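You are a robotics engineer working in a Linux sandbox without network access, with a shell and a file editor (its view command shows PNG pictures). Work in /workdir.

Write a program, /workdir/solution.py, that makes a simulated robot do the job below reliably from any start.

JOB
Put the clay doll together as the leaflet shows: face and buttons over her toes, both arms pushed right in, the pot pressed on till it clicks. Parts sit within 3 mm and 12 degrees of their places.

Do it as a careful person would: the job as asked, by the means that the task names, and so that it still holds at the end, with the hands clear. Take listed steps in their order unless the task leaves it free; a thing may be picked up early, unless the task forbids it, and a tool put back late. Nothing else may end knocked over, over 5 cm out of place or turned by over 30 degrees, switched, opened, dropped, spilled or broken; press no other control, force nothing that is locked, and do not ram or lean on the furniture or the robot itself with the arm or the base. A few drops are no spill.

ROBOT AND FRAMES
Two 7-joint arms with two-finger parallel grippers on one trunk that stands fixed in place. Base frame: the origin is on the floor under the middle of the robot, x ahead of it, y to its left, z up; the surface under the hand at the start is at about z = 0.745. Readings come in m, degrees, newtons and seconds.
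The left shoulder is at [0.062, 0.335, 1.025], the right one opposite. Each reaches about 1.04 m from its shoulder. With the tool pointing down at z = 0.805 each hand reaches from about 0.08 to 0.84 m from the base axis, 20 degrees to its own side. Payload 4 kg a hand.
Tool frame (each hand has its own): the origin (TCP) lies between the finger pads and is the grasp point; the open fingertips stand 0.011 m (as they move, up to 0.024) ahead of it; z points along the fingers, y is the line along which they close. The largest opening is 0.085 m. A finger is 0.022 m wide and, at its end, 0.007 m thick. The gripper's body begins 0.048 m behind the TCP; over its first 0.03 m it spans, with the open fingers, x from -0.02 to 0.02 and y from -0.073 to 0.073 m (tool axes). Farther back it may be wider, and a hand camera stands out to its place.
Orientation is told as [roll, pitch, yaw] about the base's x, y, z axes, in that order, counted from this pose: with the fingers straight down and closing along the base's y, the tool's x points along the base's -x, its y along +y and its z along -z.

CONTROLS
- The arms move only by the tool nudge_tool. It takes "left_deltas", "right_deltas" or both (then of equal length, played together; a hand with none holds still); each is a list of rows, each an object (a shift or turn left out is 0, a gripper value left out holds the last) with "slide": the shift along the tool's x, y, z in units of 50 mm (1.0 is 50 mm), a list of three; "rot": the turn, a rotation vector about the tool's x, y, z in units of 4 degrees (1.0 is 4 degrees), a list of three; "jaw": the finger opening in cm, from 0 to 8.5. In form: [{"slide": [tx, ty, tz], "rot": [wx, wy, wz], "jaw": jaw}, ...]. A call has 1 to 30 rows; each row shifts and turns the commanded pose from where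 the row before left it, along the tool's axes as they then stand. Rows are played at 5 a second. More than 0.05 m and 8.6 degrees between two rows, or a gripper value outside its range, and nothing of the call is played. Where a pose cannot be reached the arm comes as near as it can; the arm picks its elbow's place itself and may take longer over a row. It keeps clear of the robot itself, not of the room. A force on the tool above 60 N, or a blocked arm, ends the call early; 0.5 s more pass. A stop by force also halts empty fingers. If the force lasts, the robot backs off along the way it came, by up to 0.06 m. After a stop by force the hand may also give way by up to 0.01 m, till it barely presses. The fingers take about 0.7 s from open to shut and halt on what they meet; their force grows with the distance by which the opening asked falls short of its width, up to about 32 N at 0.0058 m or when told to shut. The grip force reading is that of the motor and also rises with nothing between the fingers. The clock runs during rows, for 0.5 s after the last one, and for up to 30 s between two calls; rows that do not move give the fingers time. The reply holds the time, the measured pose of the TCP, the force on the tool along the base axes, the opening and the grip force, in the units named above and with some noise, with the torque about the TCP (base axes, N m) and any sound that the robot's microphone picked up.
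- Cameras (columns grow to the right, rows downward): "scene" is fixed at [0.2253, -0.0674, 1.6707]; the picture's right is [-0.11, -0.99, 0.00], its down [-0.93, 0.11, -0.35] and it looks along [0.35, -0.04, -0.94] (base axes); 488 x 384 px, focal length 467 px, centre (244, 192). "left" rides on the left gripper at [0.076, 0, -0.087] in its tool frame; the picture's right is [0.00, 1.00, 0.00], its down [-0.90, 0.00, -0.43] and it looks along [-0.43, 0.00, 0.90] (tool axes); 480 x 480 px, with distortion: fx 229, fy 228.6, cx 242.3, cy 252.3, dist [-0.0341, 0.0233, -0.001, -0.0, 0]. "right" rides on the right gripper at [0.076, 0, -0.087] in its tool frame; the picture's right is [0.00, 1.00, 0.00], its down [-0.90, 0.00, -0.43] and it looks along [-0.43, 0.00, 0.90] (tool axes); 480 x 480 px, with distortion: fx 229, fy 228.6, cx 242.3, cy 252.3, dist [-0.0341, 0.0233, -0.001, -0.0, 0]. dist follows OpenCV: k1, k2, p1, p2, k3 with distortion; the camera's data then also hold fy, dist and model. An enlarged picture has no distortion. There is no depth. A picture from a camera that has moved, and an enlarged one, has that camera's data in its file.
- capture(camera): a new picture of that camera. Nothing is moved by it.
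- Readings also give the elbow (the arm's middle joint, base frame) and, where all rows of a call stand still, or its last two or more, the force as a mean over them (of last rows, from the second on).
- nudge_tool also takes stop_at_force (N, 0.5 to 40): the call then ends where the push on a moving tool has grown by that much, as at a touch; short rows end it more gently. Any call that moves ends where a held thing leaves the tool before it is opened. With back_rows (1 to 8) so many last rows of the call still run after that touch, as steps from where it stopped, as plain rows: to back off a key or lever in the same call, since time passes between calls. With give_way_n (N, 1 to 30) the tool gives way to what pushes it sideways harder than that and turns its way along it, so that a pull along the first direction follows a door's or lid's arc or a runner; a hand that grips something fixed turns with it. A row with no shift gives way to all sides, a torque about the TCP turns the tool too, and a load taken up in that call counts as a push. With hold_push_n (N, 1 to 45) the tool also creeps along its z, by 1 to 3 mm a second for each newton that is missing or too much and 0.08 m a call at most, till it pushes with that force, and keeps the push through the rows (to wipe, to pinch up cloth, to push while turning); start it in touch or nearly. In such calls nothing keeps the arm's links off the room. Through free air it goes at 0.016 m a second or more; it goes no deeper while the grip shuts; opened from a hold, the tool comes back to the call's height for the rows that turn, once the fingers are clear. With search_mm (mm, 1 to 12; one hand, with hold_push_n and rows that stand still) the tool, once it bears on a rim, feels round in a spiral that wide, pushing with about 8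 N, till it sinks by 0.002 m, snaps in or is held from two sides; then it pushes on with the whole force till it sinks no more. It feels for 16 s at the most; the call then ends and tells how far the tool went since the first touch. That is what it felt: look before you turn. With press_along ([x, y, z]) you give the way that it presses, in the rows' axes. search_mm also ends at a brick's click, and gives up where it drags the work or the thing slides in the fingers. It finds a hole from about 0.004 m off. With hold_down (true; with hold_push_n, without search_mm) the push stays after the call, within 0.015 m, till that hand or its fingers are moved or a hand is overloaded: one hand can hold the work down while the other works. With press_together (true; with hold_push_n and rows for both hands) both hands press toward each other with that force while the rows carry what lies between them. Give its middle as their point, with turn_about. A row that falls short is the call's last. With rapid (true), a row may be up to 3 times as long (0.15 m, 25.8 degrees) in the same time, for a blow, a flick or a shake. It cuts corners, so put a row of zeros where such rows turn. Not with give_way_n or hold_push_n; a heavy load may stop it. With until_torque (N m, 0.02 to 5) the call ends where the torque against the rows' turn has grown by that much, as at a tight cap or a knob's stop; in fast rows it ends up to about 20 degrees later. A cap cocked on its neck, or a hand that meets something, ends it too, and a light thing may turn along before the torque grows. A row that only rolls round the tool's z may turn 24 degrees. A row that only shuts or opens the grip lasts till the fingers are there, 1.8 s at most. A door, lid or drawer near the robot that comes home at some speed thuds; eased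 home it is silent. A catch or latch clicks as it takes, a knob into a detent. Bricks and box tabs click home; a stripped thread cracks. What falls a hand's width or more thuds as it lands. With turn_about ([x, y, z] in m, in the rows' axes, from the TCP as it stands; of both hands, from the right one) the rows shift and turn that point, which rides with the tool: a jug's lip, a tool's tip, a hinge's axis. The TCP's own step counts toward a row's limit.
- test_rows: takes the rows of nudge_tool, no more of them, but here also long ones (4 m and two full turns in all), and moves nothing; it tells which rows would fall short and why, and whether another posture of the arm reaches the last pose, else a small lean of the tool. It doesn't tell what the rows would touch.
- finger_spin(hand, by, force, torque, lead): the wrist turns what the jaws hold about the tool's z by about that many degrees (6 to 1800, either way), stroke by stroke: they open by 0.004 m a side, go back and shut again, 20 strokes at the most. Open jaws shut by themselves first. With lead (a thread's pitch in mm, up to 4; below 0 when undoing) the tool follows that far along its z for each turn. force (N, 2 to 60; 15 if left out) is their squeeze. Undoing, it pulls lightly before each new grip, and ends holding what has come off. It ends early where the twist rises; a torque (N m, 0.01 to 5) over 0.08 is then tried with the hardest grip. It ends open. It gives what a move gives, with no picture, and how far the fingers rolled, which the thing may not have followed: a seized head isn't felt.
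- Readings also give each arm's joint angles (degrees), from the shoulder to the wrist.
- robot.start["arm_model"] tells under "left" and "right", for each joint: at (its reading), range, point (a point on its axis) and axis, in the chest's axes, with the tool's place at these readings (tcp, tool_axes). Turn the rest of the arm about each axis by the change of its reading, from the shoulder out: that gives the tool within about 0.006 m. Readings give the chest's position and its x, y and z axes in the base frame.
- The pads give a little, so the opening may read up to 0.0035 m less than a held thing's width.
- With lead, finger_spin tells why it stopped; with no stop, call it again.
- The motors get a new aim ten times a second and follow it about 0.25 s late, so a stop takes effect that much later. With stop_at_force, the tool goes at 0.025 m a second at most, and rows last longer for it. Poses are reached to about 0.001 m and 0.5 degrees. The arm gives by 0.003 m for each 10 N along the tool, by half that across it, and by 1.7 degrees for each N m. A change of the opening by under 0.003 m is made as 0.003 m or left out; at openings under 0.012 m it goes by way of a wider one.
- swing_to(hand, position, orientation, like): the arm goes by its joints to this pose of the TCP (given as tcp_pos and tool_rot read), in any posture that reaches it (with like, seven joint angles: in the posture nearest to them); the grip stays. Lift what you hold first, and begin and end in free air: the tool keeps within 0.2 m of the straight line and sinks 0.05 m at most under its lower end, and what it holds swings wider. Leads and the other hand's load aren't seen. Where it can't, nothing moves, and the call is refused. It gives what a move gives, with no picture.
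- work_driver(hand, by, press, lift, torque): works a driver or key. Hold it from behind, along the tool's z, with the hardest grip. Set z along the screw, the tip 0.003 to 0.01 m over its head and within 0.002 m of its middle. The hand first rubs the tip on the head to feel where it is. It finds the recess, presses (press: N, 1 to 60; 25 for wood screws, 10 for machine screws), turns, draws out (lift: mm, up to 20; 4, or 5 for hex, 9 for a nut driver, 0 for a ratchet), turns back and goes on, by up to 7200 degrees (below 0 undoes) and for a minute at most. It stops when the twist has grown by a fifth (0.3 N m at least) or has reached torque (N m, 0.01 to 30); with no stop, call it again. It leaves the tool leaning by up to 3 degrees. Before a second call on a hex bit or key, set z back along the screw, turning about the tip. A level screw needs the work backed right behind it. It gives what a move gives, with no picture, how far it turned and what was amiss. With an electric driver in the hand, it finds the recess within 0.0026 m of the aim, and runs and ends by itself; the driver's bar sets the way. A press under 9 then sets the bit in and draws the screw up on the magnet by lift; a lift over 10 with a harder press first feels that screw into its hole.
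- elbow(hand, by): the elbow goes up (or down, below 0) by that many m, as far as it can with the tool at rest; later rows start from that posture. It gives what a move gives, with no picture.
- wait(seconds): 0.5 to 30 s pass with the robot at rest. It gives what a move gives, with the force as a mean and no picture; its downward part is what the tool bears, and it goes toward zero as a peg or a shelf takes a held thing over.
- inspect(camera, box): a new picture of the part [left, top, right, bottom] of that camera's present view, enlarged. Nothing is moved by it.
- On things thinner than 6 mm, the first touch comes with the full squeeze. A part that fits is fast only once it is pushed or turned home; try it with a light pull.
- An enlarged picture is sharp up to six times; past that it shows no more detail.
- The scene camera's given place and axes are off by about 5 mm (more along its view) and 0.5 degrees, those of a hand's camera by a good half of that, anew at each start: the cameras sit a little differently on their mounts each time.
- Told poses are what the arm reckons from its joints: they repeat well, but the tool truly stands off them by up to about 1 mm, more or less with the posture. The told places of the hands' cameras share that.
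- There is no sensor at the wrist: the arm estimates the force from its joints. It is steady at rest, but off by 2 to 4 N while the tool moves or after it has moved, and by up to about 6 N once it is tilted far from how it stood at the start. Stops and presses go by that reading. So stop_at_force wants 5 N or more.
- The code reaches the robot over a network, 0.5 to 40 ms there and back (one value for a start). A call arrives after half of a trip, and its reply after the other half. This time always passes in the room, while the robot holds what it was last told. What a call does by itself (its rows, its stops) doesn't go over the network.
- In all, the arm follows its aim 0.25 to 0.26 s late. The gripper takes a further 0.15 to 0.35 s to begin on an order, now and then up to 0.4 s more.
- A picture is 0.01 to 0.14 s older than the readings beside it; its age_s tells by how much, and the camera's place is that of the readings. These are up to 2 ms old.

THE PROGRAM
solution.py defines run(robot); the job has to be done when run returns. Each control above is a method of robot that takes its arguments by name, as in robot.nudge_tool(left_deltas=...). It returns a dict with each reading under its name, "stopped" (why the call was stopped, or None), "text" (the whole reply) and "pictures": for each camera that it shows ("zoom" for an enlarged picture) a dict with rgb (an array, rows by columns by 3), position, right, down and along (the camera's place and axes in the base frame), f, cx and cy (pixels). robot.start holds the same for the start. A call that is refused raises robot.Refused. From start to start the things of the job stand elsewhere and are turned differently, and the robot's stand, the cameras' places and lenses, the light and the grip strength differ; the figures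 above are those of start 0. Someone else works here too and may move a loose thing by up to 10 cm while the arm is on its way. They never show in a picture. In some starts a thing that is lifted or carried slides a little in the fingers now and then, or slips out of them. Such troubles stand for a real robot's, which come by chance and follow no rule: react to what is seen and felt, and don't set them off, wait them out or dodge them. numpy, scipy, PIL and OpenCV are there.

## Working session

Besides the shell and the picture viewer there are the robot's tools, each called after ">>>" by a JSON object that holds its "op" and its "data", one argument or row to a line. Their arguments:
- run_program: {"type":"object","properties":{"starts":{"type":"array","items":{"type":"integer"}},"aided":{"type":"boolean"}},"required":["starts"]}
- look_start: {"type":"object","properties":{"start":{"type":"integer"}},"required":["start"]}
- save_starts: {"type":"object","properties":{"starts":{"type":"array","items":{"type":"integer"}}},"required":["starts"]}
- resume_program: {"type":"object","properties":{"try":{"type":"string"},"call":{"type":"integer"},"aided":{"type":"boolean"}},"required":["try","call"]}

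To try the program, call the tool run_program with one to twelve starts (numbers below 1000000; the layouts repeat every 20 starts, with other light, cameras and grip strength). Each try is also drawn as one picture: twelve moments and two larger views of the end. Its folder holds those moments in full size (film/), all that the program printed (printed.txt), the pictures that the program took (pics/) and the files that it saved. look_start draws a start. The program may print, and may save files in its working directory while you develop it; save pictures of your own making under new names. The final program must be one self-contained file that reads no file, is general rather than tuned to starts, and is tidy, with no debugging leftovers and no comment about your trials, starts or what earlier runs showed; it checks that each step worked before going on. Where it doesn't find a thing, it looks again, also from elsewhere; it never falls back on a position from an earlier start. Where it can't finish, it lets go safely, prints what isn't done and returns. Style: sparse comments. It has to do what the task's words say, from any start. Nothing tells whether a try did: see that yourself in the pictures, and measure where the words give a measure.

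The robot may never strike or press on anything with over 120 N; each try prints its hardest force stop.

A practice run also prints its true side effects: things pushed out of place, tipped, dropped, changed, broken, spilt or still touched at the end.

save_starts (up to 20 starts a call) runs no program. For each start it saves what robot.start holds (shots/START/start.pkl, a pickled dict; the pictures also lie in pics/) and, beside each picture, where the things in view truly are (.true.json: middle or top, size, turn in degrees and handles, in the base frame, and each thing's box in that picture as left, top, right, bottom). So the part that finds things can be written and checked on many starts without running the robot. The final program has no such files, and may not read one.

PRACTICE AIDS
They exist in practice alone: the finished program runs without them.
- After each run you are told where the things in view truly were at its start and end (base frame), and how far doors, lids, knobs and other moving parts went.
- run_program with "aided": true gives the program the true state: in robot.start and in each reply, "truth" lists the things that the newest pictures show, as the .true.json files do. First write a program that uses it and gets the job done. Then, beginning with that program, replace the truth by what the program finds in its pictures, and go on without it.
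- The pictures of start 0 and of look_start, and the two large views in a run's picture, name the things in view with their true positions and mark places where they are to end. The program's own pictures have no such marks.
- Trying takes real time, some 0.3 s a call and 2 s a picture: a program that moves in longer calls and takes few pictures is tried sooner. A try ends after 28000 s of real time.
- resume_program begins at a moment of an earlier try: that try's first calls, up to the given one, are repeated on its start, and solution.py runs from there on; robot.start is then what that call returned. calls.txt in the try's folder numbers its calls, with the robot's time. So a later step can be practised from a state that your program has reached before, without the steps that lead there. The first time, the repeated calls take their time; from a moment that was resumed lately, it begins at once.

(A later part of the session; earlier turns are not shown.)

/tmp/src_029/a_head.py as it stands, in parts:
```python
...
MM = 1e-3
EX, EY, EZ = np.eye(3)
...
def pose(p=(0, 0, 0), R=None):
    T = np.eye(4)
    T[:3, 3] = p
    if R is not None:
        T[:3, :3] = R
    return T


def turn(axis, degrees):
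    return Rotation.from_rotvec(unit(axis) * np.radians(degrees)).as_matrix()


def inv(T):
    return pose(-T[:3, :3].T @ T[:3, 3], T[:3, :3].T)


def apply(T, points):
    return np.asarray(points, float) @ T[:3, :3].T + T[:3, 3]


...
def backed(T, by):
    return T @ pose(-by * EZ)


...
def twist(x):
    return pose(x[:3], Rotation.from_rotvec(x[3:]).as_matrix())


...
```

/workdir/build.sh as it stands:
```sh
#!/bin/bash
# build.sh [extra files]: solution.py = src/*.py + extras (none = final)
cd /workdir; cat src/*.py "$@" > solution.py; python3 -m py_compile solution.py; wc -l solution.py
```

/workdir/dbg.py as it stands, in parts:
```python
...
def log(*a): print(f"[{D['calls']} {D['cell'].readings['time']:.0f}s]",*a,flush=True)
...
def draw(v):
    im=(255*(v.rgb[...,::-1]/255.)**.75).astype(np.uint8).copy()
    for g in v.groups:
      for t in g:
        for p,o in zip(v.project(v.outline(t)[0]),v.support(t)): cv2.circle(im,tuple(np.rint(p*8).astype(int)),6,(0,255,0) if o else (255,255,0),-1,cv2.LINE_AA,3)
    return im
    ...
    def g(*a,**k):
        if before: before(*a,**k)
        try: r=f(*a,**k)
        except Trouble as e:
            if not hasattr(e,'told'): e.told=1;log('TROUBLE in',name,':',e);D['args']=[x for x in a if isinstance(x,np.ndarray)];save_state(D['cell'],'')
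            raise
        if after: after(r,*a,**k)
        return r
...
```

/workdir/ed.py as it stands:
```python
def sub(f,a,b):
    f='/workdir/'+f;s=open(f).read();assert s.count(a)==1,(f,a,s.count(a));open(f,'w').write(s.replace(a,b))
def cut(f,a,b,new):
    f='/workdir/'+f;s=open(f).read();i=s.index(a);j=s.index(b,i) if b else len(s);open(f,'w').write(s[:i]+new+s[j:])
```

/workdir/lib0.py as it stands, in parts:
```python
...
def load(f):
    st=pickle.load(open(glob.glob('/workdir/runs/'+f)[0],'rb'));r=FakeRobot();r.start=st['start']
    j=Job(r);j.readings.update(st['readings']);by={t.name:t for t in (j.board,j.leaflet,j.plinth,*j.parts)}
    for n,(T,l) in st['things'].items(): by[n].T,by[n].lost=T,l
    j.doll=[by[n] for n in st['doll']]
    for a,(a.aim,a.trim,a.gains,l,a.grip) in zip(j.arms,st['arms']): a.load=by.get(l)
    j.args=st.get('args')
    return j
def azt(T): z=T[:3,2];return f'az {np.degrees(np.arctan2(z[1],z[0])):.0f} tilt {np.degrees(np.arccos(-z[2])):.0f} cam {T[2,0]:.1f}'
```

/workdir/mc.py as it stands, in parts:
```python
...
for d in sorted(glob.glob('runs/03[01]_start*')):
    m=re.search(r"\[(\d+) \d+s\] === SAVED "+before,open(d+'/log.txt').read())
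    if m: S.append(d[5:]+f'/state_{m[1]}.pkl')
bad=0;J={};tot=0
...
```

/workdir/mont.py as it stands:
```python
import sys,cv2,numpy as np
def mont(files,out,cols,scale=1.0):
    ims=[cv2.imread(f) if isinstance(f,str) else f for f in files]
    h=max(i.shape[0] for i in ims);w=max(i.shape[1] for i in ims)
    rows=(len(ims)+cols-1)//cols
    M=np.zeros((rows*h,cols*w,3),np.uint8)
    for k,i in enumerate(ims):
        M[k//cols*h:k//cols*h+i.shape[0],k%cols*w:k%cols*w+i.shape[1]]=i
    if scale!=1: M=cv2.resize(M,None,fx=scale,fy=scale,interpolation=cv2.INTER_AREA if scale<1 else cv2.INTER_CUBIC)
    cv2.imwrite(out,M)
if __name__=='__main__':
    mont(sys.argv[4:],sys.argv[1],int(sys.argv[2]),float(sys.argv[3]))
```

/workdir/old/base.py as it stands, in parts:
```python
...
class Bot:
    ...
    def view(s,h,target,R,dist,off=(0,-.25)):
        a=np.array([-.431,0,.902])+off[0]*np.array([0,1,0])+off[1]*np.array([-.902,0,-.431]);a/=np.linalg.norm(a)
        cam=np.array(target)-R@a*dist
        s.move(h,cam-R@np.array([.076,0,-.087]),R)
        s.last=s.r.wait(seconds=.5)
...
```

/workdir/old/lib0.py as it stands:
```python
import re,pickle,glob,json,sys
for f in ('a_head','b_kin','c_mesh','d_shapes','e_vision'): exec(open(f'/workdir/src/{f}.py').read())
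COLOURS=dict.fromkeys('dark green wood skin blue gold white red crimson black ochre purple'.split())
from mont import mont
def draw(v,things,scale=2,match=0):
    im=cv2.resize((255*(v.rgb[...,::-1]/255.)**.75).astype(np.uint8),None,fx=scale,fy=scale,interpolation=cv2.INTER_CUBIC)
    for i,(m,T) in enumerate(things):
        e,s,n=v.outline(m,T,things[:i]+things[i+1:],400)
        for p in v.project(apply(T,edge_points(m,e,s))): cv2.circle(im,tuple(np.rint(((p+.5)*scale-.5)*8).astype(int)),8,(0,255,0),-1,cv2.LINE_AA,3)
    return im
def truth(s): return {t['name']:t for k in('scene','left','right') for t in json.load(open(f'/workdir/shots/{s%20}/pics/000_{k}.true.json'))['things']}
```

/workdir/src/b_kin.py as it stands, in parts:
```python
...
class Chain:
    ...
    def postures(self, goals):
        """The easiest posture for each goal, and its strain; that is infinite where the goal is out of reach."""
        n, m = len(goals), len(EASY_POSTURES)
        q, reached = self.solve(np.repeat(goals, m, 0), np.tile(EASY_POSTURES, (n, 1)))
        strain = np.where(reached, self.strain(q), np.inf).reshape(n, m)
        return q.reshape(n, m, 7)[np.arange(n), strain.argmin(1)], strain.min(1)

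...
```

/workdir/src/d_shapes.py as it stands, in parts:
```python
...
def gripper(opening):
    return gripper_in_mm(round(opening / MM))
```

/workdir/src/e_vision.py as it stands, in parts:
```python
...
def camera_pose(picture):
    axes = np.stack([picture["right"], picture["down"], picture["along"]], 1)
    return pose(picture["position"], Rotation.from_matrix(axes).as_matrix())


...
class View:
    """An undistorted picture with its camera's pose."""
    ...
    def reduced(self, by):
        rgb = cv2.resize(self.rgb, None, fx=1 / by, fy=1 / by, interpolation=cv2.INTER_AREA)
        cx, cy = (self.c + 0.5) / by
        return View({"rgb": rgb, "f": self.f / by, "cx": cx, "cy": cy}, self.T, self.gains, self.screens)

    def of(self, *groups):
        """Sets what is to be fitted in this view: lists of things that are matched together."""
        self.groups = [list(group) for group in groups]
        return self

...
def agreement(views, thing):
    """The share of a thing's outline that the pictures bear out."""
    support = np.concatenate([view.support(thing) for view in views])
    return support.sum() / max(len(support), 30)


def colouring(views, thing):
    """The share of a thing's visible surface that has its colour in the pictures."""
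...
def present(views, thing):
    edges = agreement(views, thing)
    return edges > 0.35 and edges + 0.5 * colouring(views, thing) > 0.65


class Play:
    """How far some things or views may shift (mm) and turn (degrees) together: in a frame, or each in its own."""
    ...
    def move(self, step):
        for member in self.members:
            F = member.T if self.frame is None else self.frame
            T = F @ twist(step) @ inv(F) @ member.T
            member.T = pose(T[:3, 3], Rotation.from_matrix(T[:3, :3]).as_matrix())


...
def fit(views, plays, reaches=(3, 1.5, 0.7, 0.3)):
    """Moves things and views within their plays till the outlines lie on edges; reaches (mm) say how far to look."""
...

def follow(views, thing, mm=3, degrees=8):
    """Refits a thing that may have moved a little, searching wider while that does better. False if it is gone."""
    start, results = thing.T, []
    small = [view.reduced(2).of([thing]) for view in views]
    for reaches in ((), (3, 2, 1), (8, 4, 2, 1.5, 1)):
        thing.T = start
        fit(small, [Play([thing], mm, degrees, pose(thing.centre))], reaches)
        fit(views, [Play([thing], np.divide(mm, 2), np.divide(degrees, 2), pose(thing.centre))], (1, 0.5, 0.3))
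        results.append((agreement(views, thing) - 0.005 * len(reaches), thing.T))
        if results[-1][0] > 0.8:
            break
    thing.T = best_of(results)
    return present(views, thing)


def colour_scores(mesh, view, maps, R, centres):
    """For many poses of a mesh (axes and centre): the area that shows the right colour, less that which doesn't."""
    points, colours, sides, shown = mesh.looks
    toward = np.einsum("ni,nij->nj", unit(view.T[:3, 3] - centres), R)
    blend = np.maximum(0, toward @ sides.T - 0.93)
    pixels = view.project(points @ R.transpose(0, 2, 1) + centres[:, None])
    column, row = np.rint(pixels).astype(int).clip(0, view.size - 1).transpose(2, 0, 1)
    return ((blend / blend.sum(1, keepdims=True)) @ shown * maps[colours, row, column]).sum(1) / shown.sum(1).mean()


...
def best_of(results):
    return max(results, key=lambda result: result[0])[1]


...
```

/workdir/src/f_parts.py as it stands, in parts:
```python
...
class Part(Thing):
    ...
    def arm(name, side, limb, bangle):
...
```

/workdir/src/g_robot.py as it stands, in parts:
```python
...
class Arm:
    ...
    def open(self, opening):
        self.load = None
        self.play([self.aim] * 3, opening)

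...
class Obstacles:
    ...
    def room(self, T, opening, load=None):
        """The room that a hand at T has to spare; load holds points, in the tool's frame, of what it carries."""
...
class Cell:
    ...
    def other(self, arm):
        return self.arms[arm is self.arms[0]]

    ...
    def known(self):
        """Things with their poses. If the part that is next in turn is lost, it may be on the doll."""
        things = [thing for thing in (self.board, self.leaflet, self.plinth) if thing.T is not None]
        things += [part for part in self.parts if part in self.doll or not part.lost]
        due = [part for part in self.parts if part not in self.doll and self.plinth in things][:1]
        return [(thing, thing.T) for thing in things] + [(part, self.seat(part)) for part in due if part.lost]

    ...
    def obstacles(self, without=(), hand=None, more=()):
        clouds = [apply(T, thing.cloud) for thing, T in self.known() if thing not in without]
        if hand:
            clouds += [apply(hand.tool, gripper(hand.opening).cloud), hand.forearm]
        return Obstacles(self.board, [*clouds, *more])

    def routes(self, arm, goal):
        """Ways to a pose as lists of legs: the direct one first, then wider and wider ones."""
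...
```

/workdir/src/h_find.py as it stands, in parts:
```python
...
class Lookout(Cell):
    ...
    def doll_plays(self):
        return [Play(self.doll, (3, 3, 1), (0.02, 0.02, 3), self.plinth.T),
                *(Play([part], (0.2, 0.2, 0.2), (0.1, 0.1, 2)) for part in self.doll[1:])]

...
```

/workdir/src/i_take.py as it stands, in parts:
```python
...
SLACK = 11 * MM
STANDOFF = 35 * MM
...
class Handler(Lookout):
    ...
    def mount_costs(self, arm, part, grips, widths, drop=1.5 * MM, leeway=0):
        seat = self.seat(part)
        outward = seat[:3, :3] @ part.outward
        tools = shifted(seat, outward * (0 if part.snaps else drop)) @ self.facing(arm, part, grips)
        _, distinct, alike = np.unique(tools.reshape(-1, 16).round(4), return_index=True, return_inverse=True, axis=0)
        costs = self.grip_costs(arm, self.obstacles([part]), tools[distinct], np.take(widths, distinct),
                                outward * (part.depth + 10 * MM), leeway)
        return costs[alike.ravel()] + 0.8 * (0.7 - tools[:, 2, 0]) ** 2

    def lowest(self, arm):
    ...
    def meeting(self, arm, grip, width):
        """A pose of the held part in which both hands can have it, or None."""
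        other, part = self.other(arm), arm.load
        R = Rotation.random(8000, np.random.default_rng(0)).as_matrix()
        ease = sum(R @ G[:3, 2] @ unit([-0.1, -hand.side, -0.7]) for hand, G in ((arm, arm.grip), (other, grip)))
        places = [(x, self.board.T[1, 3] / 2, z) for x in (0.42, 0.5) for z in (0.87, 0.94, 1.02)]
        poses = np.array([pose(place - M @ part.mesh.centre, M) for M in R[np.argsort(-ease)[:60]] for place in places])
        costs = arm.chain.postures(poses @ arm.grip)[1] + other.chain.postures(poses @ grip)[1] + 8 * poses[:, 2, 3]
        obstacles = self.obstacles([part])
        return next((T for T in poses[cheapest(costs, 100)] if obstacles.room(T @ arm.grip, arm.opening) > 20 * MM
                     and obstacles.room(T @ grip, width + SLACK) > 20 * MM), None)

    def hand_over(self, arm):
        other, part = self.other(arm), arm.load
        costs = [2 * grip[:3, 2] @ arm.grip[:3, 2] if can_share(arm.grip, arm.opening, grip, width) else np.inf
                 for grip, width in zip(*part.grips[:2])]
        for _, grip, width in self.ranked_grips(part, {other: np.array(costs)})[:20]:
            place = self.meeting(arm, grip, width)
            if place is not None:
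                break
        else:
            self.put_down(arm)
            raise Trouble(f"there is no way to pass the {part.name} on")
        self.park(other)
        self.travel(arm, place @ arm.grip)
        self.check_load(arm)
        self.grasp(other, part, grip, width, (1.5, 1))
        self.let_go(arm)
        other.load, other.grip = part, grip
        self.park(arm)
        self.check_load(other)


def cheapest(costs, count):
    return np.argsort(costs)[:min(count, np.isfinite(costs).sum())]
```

```bash
cd /workdir && cat > fo.py <<'EOF'
exec(open('lib0.py').read())
def num(s): return np.array(s.split(),float)
def pic(d,n):
    p=json.load(open(f'{d}/pics/{n:03d}_zoom.json'));p['rgb']=cv2.imread(f'{d}/pics/{n:03d}_zoom.png')[...,::-1];return p
def cases(name,before):
  for d in sorted(glob.glob('runs/029_start*')+glob.glob('runs/03*_start*')):
    L=open(d+'/log.txt').read();m=re.search(r"\[(\d+) \d+s\] === SAVED "+before,L)
    if not m: continue
    L=L[m.end():];g=re.search('GRASP '+name+r' (\w+)',L);w=re.search(r'shut ([\d.]+)',L)
    if not g or 'REL' not in L: continue
    P=re.findall(r"\[(\d+) \d+s\] \w+ ([\d.]+) [\d.]+ "+name+r" \[(.*?)\] \[(.*?)\] TRUE d\[(.*?)\] yaw (\S+) tilt (\d+)",L[:L.index('REL')])
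    if len(P)!=5: continue
    T=lambda x:pose(num(x[2])*MM,Rotation.from_euler('xyz',num(x[3]),degrees=True).as_matrix())
    j=load(d[5:]+f'/state_{m[1]}.pkl');a=j.arms[g[1]=='right'];h=j.other(a);p=next(q for q in j.parts if q.name==name)
    c0,c1=int(P[2][0]),int(P[3][0]);p0,p1,p2=pic(d,c0),pic(d,c1-1),pic(d,c1)
    tool=camera_pose(p1)@inv(a.mount);p.T=camera_pose(p1)@inv(camera_pose(p0))@T(P[2])
    scr=j.known()+[(gripper(float(w[1])),tool)]
    views=[View(q,camera_pose(q)@x.trim,x.gains,scr).of(j.doll) for q,x in ((p1,a),(p2,h))]
    fit(views,[Play(views[1:],1.5,0),*j.doll_plays()],(4,2,1,.5))
    yield d,p,[v.of([p]) for v in views],P[3],float(w[1])
EOF
cat > t.py <<'EOF'
exec(open('fo.py').read())
def follow2(views,thing,mm=3,degrees=8):
    follow(views,thing,mm,degrees)
    small=[v.reduced(2).of([thing]) for v in views]
    T=thing.T;res=[(agreement(views,thing),T)]
    for a in (-8,8,-16,16,-28,28):
        thing.T=T@pose(thing.mesh.centre*[0,1.6,0],turn(EZ,a))@pose(-thing.mesh.centre*[0,1.6,0])
        fit(small,[Play([thing],mm,degrees,pose(thing.centre))],(2,1))
        fit(views, [Play([thing], np.divide(mm, 2), np.divide(degrees, 2), pose(thing.centre))], (1, 0.5, 0.3))
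        res.append((agreement(views,thing)-0.02,thing.T))
    thing.T=best_of(res);return res
for n,b in (('raised arm','pot'),('lowered arm','raised arm')):
  for d,p,views,P,w in cases(n,b):
    t=time.time();res=follow2(views,p)
    print(d[5:],w,'true',P[5],P[6],'|',' '.join(f"{s:.2f}/{Rotation.from_matrix(T[:3,:3]).as_euler('xyz',degrees=True)[2]:.0f}" for s,T in res),f'{time.time()-t:.1f}s')
EOF
./py t.py
```

```text
Traceback (most recent call last):
  File "/workdir/t.py", line 13, in <module>
    for d,p,views,P,w in cases(n,b):
                         ~~~~~^^^^^
  File "<string>", line 15, in cases
  File "<string>", line 4, in pic
FileNotFoundError: [Errno 2] No such file or directory: 'runs/029_start1/pics/563_zoom.json'
```

```bash
cd /workdir && for d in runs/029_start1 runs/030_start16 runs/031_start32; do ls $d/pics | wc -l; done; ls runs/031_start32/pics | grep -E "^5[345].*json"| tr '\n' ' '; grep -E "^5[345]. .*inspect" runs/031_start32/calls.txt | cut -d' ' -f1 | tr '\n' ' '; df -h /workdir | tail -1
```

```text
378
394
430
530_zoom.json 531_zoom.json 532_zoom.json 538_zoom.json 539_zoom.json 539 544 545 547 548 549 550 554 555 558 559 /dev/vda        252G  4.0G   78G   5% /
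```

```bash
cd /workdir && python3 - <<'EOF'
from ed import *
sub('fo.py','''    p=json.load(open(f'{d}/pics/{n:03d}_zoom.json'))''','''    I=[int(l.split()[0]) for l in open(d+'/calls.txt') if 'inspect' in l];Z=sorted(int(f.split('/')[-1].split('_')[0]) for f in glob.glob(d+'/pics/*_zoom.json'));assert len(I)==len(Z),(len(I),len(Z));n=Z[I.index(n)]
    p=json.load(open(f'{d}/pics/{n:03d}_zoom.json'))''')
EOF
timeout 550 ./py t.py
```

```text
029_start1 0.0086 true 0.0 0 | 0.59/-0 0.58/-0 0.58/0 0.48/-6 0.36/15 0.32/-19 0.38/16 0.5s
029_start19 0.0084 true -5.0 3 | 0.74/-5 0.72/-6 0.72/-5 0.44/-14 0.44/12 0.32/-27 0.37/16 0.5s
029_start8 0.0083 true -6.0 0 | 0.76/-6 0.72/-6 0.75/-6 0.48/-14 0.69/-4 0.45/-21 0.45/10 0.6s
030_start16 0.0081 true 1.0 0 | 0.68/1 0.64/1 0.63/3 0.41/-17 0.44/12 0.35/-31 0.32/23 0.5s
030_start17 0.0085 true 0.0 1 | 0.59/-0 0.58/-1 0.58/-1 0.45/-8 0.47/10 0.35/-12 0.37/20 0.6s
030_start20 0.0086 true -2.0 1 | 0.57/-6 0.54/-6 0.55/-6 0.44/-12 0.43/2 0.30/-30 0.34/10 0.6s
030_start25 0.0084 true -1.0 1 | 0.72/-1 0.67/-2 0.69/-1 0.68/-2 0.55/9 0.49/-9 0.44/14 0.6s
030_start29 0.0084 true 0.0 1 | 0.79/-0 0.62/-8 0.76/2 0.60/-14 0.53/13 0.50/-23 0.54/14 0.7s
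030_start31 0.0083 true 0.0 0 | 0.60/-3 0.55/-1 0.57/-3 0.45/-9 0.43/6 0.28/-18 0.37/11 0.6s
030_start33 0.0084 true -5.0 1 | 0.73/-4 0.67/-4 0.69/-4 0.47/-19 0.43/16 0.40/-30 0.37/20 0.5s
030_start38 0.0084 true -1.0 0 | 0.79/-1 0.75/-1 0.77/-1 0.44/-10 0.47/16 0.36/-20 0.39/20 0.5s
031_start10 0.0136 true 0.0 6 | 0.51/-2 0.50/-2 0.50/-2 0.46/-12 0.45/4 0.40/-22 0.35/23 0.6s
031_start22 0.0135 true 1.0 0 | 0.64/-2 0.60/-2 0.59/-0 0.59/-2 0.60/4 0.31/-30 0.45/32 0.6s
031_start3 0.0139 true 0.0 0 | 0.77/1 0.74/1 0.74/1 0.77/-3 0.76/1 0.50/-15 0.47/32 0.6s
031_start32 0.0136 true -1.0 7 | 0.54/4 0.51/4 0.52/8 0.52/0 0.49/12 0.33/-19 0.47/16 0.6s
031_start7 0.0136 true -1.0 0 | 0.74/-1 0.69/-3 0.70/-0 0.65/-8 0.68/1 0.44/-29 0.36/18 0.5s
029_start1 0.0137 true 0.0 1 | 0.77/-1 0.74/-1 0.74/-0 0.36/-10 0.41/11 0.29/-31 0.28/22 0.5s
029_start19 0.0136 true 0.0 2 | 0.73/1 0.71/1 0.71/1 0.67/-1 0.71/1 0.21/-24 0.26/28 0.5s
029_start8 0.0134 true -2.0 2 | 0.70/-2 0.68/-2 0.73/-2 0.28/-13 0.29/15 0.28/-26 0.25/26 0.5s
030_start16 0.0137 true -1.0 1 | 0.75/-1 0.74/-1 0.73/-1 0.36/-12 0.69/0 0.31/-23 0.32/18 0.5s
030_start17 0.0137 true 1.0 1 | 0.76/2 0.74/2 0.74/2 0.42/-11 0.40/16 0.31/-26 0.35/27 0.5s
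030_start20 0.0137 true -1.0 2 | 0.73/-1 0.70/-1 0.71/-1 0.73/-1 0.42/7 0.36/-23 0.27/20 0.5s
030_start25 0.0135 true -2.0 1 | 0.73/-2 0.73/-2 0.72/-2 0.38/-17 0.46/5 0.33/-28 0.30/20 0.5s
030_start29 0.0137 true 0.0 1 | 0.78/0 0.75/0 0.75/0 0.76/-0 0.75/0 0.24/-29 0.26/23 0.5s
030_start31 0.0137 true 1.0 1 | 0.76/2 0.74/2 0.74/2 0.77/1 0.24/23 0.23/-24 0.25/25 0.5s
030_start33 0.0137 true 2.0 2 | 0.71/2 0.67/1 0.69/2 0.37/-14 0.26/19 0.30/-21 0.24/28 0.5s
030_start38 0.0136 true 0.0 2 | 0.66/0 0.65/0 0.65/0 0.66/-2 0.65/1 0.25/-24 0.21/30 0.5s
031_start10 0.0136 true 3.0 1 | 0.68/3 0.66/3 0.66/3 0.39/-13 0.37/13 0.35/-24 0.31/28 0.5s
031_start22 0.0135 true -1.0 1 | 0.71/-1 0.68/-1 0.70/0 0.49/-6 0.66/1 0.33/-35 0.30/24 0.5s
031_start3 0.0135 true 1.0 1 | 0.76/2 0.74/2 0.74/2 0.70/0 0.35/9 0.30/-21 0.26/30 0.5s
031_start32 0.0136 true 0.0 1 | 0.60/2 0.58/1 0.59/2 0.51/-3 0.39/11 0.33/-30 0.23/32 0.5s
031_start7 0.0136 true -1.0 2 | 0.70/-1 0.68/-1 0.68/-1 0.33/-12 0.70/-1 0.20/-33 0.25/29 0.5s
```

```bash
cd /workdir && cat > t.py <<'EOF'
exec(open('fo.py').read())
def follow2(views,thing,mm=3,degrees=8):
    follow(views,thing,mm,degrees)
    small=[v.reduced(2).of([thing]) for v in views]
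    T=thing.T;res=[];V=views[1].T
    rng=np.random.default_rng(0)
    for k in range(40):
        C=pose(thing.mesh.centre);views[1].T=V
        thing.T=T@C@twist(rng.normal(size=6)*np.r_[[1.5*MM]*3,np.radians([4,4,8])]*(k>0))@inv(C)
        fit(small,[Play([thing],mm,degrees,pose(thing.centre))],(3,2,1))
        fit(views, [Play([thing], np.divide(mm, 2), np.divide(degrees, 2), pose(thing.centre)),Play(views[1:],.7,0)], (1, 0.5, 0.3))
        res.append((agreement(views,thing),thing.T,colouring(views,thing),k,views[1].T))
    r0=res[0];res.sort(key=lambda r:-r[0]);thing.T=res[0][1];views[1].T=res[0][4];return [r0]+res[:6]
ims=[]
for d,p,views,P,w in cases('raised arm','pot'):
    if d[5:] not in('031_start10','031_start32','030_start20','030_start31'): continue
    t=time.time();res=follow2(views,p)
    print(d[5:],w,'true',P[5],P[6],'|',' '.join(f"{s:.2f},{c:.2f}/{Rotation.from_matrix(T[:3,:3]).as_euler('xyz',degrees=True)[2]:.0f}" for s,T,c,k,_ in res),f'{time.time()-t:.1f}s')
    ims.append(np.vstack([draw(v) for v in views]))
cv2.imwrite('/tmp/a.png',np.hstack(ims))
EOF
./py t.py
```

```text
030_start20 0.0086 true -2.0 1 | 0.63,0.65/-3 0.65,0.65/-4 0.64,0.64/-4 0.64,0.65/-3 0.64,0.66/-3 0.64,0.65/-3 0.63,0.64/-4 3.2s
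030_start31 0.0083 true 0.0 0 | 0.63,0.59/-2 0.63,0.59/-2 0.63,0.59/-2 0.63,0.59/-2 0.63,0.58/-2 0.63,0.58/-2 0.63,0.59/-2 3.3s
031_start10 0.0136 true 0.0 6 | 0.53,0.56/-1 0.65,0.62/-0 0.64,0.62/0 0.64,0.62/-0 0.63,0.62/-0 0.59,0.66/3 0.54,0.60/-1 3.3s
031_start32 0.0136 true -1.0 7 | 0.54,0.54/2 0.66,0.58/-1 0.66,0.58/-2 0.63,0.61/7 0.62,0.57/-1 0.61,0.62/7 0.61,0.60/4 3.2s
```

View /tmp/a.png

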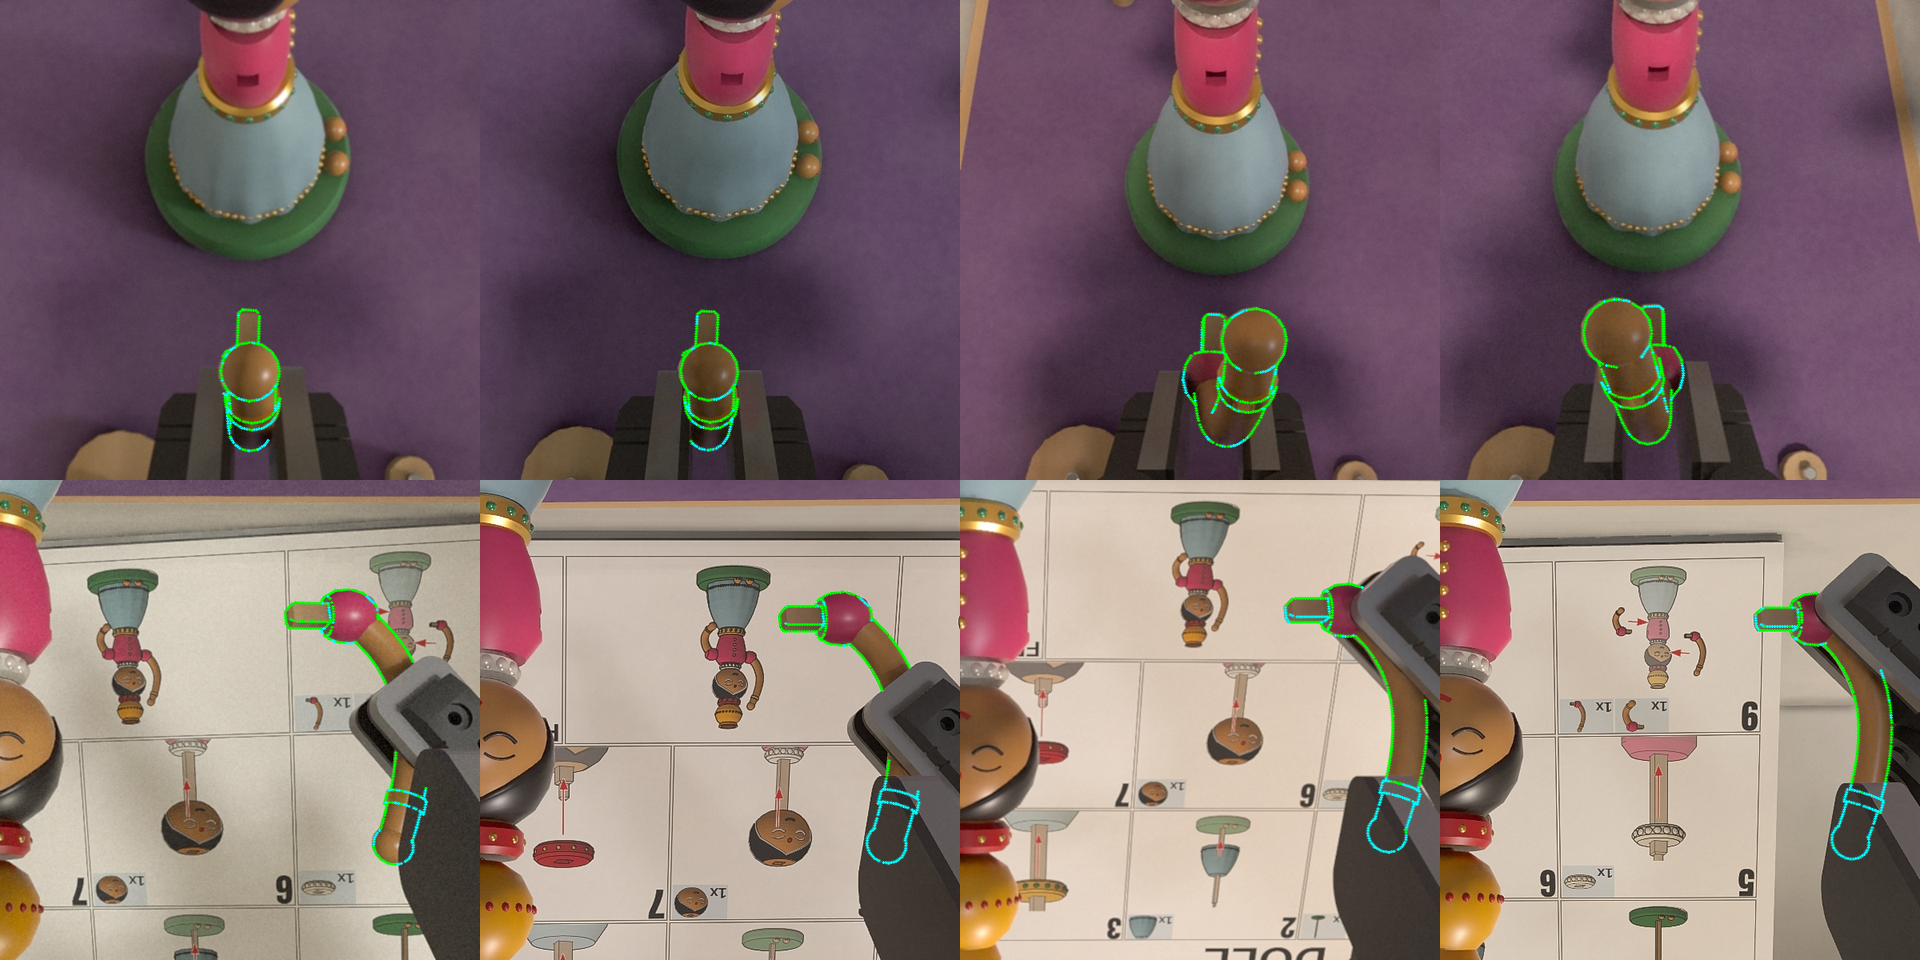

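```bash
cd /workdir && python3 - <<'EOF'
from ed import *
cut('src/e_vision.py','def follow(','def colour_scores','''def follow(views, thing, mm=3, degrees=8):
    """Refits a thing that may have moved a little: ever wider, then from guesses about the best. False if it is gone."""
    start, results, rng = thing.T, [], np.random.default_rng(0)
    small = [view.reduced(2).of([thing]) for view in views]
    for k, reaches in enumerate([(), (3, 2, 1), (8, 4, 2, 1.5, 1)] + [(3, 2, 1)] * 25):
        thing.T = start if k < 3 else best_of(results)
        play = Play([thing], mm, degrees, pose(thing.centre))
        play.move(0.6 * play.spread * rng.normal(size=6) * (k >= 3))
        fit(small, [play], reaches)
        fit(views, [Play([thing], np.divide(mm, 2), np.divide(degrees, 2), pose(thing.centre))], (1, 0.5, 0.3))
        results.append((agreement(views, thing) - 0.012 * min(k, 4), thing.T))
        if results[-1][0] > 0.78:
            break
    thing.T = best_of(results)
    return present(views, thing)


''')
EOF
cat > t.py <<'EOF'
exec(open('fo.py').read())
for n,b in (('raised arm','pot'),('lowered arm','raised arm')):
  for d,p,views,P,w in cases(n,b):
    t=time.time();follow(views,p)
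    print(d[-6:],w,'true',P[5],P[6],f"| {agreement(views,p):.2f}",Rotation.from_matrix(p.T[:3,:3]).as_euler('xyz',degrees=True).round(),f'{time.time()-t:.1f}s')
  break
EOF
./py t.py; for d in runs/030_start{16,17,20,25,29,31,33,38} runs/031_start{3,7,22}; do echo "$d: $(awk '/braced/{n++} n==1&&/gain/' $d/log.txt | sed -E 's/.*gain ([-0-9.]+) push ([-0-9]+).*\] t([0-9]+) y(-?[0-9]+).*/\1|\2|t\3/' | tr '\n' ' ') $(grep -m1 'SEAT raised' $d/log.txt | cut -d' ' -f6-)"; done
```

```text
start1 0.0086 true 0.0 0 | 0.59 [-0.  0. -0.] 1.9s
tart19 0.0084 true -5.0 3 | 0.74 [ 3. -1. -5.] 1.7s
start8 0.0083 true -6.0 0 | 0.76 [-0. -0. -6.] 2.0s
tart16 0.0081 true 1.0 0 | 0.68 [0. 0. 1.] 1.7s
tart17 0.0085 true 0.0 1 | 0.60 [ 0.  0. -0.] 1.8s
tart20 0.0086 true -2.0 1 | 0.57 [-1. -2. -6.] 1.9s
tart25 0.0084 true -1.0 1 | 0.72 [ 0.  1. -1.] 2.1s
tart29 0.0084 true 0.0 1 | 0.79 [ 0.  0. -0.] 0.2s
tart31 0.0083 true 0.0 0 | 0.60 [-0. -0. -3.] 1.8s
tart33 0.0084 true -5.0 1 | 0.73 [-1.  0. -4.] 1.5s
tart38 0.0084 true -1.0 0 | 0.79 [-1. -0. -1.] 1.6s
tart10 0.0136 true 0.0 6 | 0.64 [-0. -7. -0.] 1.9s
tart22 0.0135 true 1.0 0 | 0.64 [-0.  1. -2.] 1.9s
start3 0.0139 true 0.0 0 | 0.77 [-0.  1.  1.] 1.8s
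tart32 0.0136 true -1.0 7 | 0.62 [-1.  7. -2.] 1.9s
start7 0.0136 true -1.0 0 | 0.74 [ 1.  0. -1.] 1.6s
runs/030_start16: 0.2|2|t1 1.6|3|t1 2.7|4|t2 3.5|4|t3 4.5|5|t5 4.9|5|t5 5.0|5|t5 6.1|6|t6 6.5|6|t7 6.5|6|t7 7.0|7|t8 8.0|7|t8 7.9|8|t8 8.1|9|t8 9.2|11|t9 10.0|12|t10 10.2|14|t10  False [ 7.13  1.35 10.09]
runs/030_start17: 0.0|3|t1 0.8|4|t1 1.6|6|t1 2.7|8|t1 3.6|8|t1 3.8|9|t1 4.4|9|t1 6.4|10|t1 8.5|11|t1 9.3|12|t1 9.3|14|t1  True [0.18 0.29 1.51]
runs/030_start20: 0.1|1|t1 0.2|4|t1 0.5|6|t0 1.0|8|t0 1.1|10|t0 1.4|11|t1 3.6|11|t1 3.6|11|t1 3.8|14|t1  False [6.64 1.08 1.39]
runs/030_start25: 0.0|2|t0 0.2|4|t0 0.2|6|t0 1.9|6|t2 2.0|7|t2 2.0|7|t2 2.4|7|t2 2.5|8|t2 2.7|9|t2 3.2|10|t2 3.2|10|t2 3.4|11|t2 3.5|11|t2 3.9|12|t2 4.0|12|t2 4.3|13|t2 4.3|13|t2 4.3|13|t2 4.5|14|t2  False [5.32 1.32 2.51]
runs/030_start29: -0.1|3|t0 0.0|5|t0 0.6|6|t0 1.0|8|t1 2.2|9|t2 3.5|11|t4 3.6|12|t4 3.4|11|t4 3.4|12|t4 3.5|13|t4 3.6|14|t4  False [7.64 0.88 4.27]
runs/030_start31: 0.1|2|t0 0.1|4|t0 0.2|6|t0 0.9|7|t1 1.5|8|t2 1.9|9|t3 2.4|9|t3 2.9|10|t4 3.1|11|t4 3.0|12|t4 3.1|12|t4 3.1|13|t4 3.2|14|t4  False [7.25 1.37 4.7 ]
runs/030_start33: 0.0|2|t1 1.3|4|t0 2.7|7|t0 3.4|7|t0 3.8|9|t0 5.6|10|t0 7.5|11|t0 9.3|12|t0 9.3|15|t0  True [0.05 0.23 1.85]
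runs/030_start38: 0.1|2|t1 1.3|4|t1 2.8|6|t1 4.6|6|t1 4.9|9|t1 6.6|9|t1 8.8|9|t1 10.2|11|t1  True [0.49 0.13 2.13]
runs/031_start3: 0.3|2|t1 0.2|5|t1 0.2|7|t1 3.4|6|t1 3.4|7|t1 3.7|8|t1 4.7|10|t1 5.7|10|t1 7.9|11|t1 9.4|12|t1 9.4|13|t1 9.6|14|t1  True [-0.1   0.24  1.77]
runs/031_start7: -0.0|3|t2 -0.1|6|t2 2.5|5|t2 2.4|8|t2 3.9|9|t2 4.8|10|t2 4.8|12|t2 4.9|15|t2  False [3.32 0.57 3.02]
runs/031_start22: -0.3|1|t1 -0.1|5|t1 -0.2|6|t1 0.3|8|t1 1.3|9|t1 1.7|10|t1 2.0|11|t1 3.0|12|t0 3.1|13|t0 3.6|16|t0  False [5.36 2.06 2.03]
```

```bash
cd /workdir && grep "TROUBLE\|HAND_OVER\|GRASP raised\|PUT_DOWN" runs/031_start10/log.txt | cut -c1-130; grep "TROUBLE\|HAND_OVER\|GRASP head" runs/031_start7/log.txt | cut -c1-130
```

```text
[515 724s] GRASP raised arm left az -93 tilt 42 axis [-1.    0.05 -0.  ] centre in tool [25.32  0.01  0.47]
[606 864s] TROUBLE in carry_out : the raised arm's peg won't go in
[679 958s] TROUBLE in carry_out : the raised arm's peg won't go in
[691 983s] >>> HAND_OVER
[696 1011s] GRASP raised arm right az 92 tilt 92 axis [-1.    0.    0.03] centre in tool [11.35 -1.31  2.65]
[697 1013s] TROUBLE in travel : there is no room for the right hand
[701 1026s] >>> HAND_OVER
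[704 1038s] GRASP raised arm right az 96 tilt 91 axis [ 1.   -0.    0.02] centre in tool [-1.93  0.89  9.91]
[705 1040s] TROUBLE in travel : there is no room for the right hand
[708 1044s] >>> HAND_OVER
[711 1057s] GRASP raised arm right az 84 tilt 89 axis [-1.    0.   -0.02] centre in tool [ 5.12 -0.89  8.85]
[712 1058s] TROUBLE in travel : there is no room for the right hand
[715 1063s] >>> HAND_OVER
[718 1076s] GRASP raised arm right az 98 tilt 75 axis [ 1.   -0.    0.02] centre in tool [-6.79  0.89  8.66]
[733 1096s] >>> HAND_OVER
[736 1107s] GRASP raised arm left az -95 tilt 79 axis [-1. -0. -0.] centre in tool [20.21  0.   10.41]
[345 484s] GRASP head left az -64 tilt 31 axis [ 0.6  -0.72 -0.34] centre in tool [ 2.17  2.93 16.02]
[364 519s] TROUBLE in travel : the left hand has no free way
[371 535s] TROUBLE in travel : the left hand has no free way
[375 544s] >>> HAND_OVER
[378 553s] GRASP head right az 95 tilt 38 axis [ 0.6   0.72 -0.34] centre in tool [-2.96  2.93 10.33]
[508 755s] >>> HAND_OVER
```

```bash
cd /workdir && cat > t.py <<'EOF'
exec(open('lib0.py').read())
for n in (697,705,712):
    j=load(f'031_start10/state_{n}.pkl');L,R=j.arms;g=j.args[0];p=L.load
    print(azt(L.tool),L.tool[:3,3],azt(g),g[:3,3],R.opening)
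    h=gripper(R.opening)
    print([round(1000*h.room(apply(inv(g),c)),1) for c in (p.points,apply(L.tool,gripper(L.opening).cloud),L.forearm)],j.obstacles([p]).room(g,R.opening),j.obstacles([p]).room(backed(g,-STANDOFF),R.opening))
for n in (364,371):
    j=load(f'031_start7/state_{n}.pkl');L,R=j.arms;g=j.args[0];p=L.load
    print(azt(L.tool),L.tool[:3,3],'goal',azt(g),g[:3,3],'helper',azt(R.tool),R.tool[:3,3],'doll',j.plinth.T[:3,3],np.degrees(L.joints),np.degrees(L.chain.postures(g[None])[0]))
    ob=j.obstacles([p],R);o2=j.obstacles([p]);print('room at goal',ob.room(g,L.opening,L.carried),o2.room(g,L.opening,L.carried))
    for legs in j.routes(L,g):
        print([f"{1000*min(ob.room(T,L.opening,L.carried) for T in leg):.0f}/{1000*min(o2.room(T,L.opening,L.carried) for T in leg):.0f}" for leg in legs],end='; ')
    print()
EOF
./py t.py | tr -d "'" | cut -c1-900
```

```text
az -83 tilt 77 cam 0.3 [ 0.52 -0.    0.86] az 92 tilt 92 cam -0.5 [ 0.49 -0.06  0.87] 0.0211
[np.float64(12.2), np.float64(16.3), np.float64(25.0)] -0.06407966603974954 0.020707870080117236
az -96 tilt 75 cam 0.8 [0.49 0.   0.85] az 96 tilt 91 cam 0.9 [ 0.5  -0.06  0.87] 0.0211
[np.float64(9.6), np.float64(14.7), np.float64(25.0)] -0.05750197513742458 0.025
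az -106 tilt 59 cam 0.8 [0.5  0.01 0.85] az 84 tilt 89 cam -1.0 [ 0.49 -0.06  0.87] 0.0211
[np.float64(17.0), np.float64(22.0), np.float64(25.0)] -0.039685649879567436 0.02091166618040042
az -76 tilt 20 cam 0.3 [0.45 0.27 1.04] goal az 47 tilt 73 cam 0.9 [ 0.45 -0.14  0.95] helper az 120 tilt 55 cam -0.8 [ 0.57 -0.09  0.95] doll [ 0.48 -0.08  0.76] [-37.8  13.  -37.6  99.2 -12.6  66.2  80.9] [[ 79.47  76.22  20.7   31.11  44.7  109.   -93.02]]
room at goal 0.025 0.025
[-13/0]; [-21/25, 25/25]; [25/25, -15/1]; [25/25, -25/25, 25/25]; 
az -76 tilt 20 cam 0.3 [0.45 0.27 1.04] goal az 48 tilt 72 cam 0.9 [ 0.45 -0.14  0.95] helper az 120 tilt 65 cam -0.9 [ 0.58 -0.1   0.94] doll [ 0.48 -0.08  0.76] [-37.8  13.  -37.6  99.3 -12.6  66.2  80.9] [[ 79.62  76.49  23.4   30.03  41.75 109.   -92.67]]
room at goal 0.025 0.025
[-16/0]; [25/25, -19/1]; 
```

```bash
cd /workdir && python3 - <<'EOF'
from ed import *
sub('src/i_take.py','''        return costs[alike.ravel()] + 0.8 * (0.7 - tools[:, 2, 0]) ** 2
''','''        from_far_side = arm.side * tools[:, 1, 2] > 0.35
        return np.where(from_far_side, np.inf, costs[alike.ravel()] + 0.8 * (0.7 - tools[:, 2, 0]) ** 2)
''')
cut('src/i_take.py','''        obstacles = self.obstacles([part])
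        return next((T for T in poses[cheapest(costs, 100)]''','    def hand_over','''        obstacles = self.obstacles([part])
        hands = [(backed(G, back), w + SLACK) for G, w in ((arm.grip, arm.opening), (grip, width)) for back in (0, STANDOFF)]
        return next((T for T in poses[cheapest(costs, 100)] if all(obstacles.room(T @ G, w) > 20 * MM for G, w in hands)), None)

''')
EOF
./build.sh dbg.py
```

```text
2100 solution.py
```

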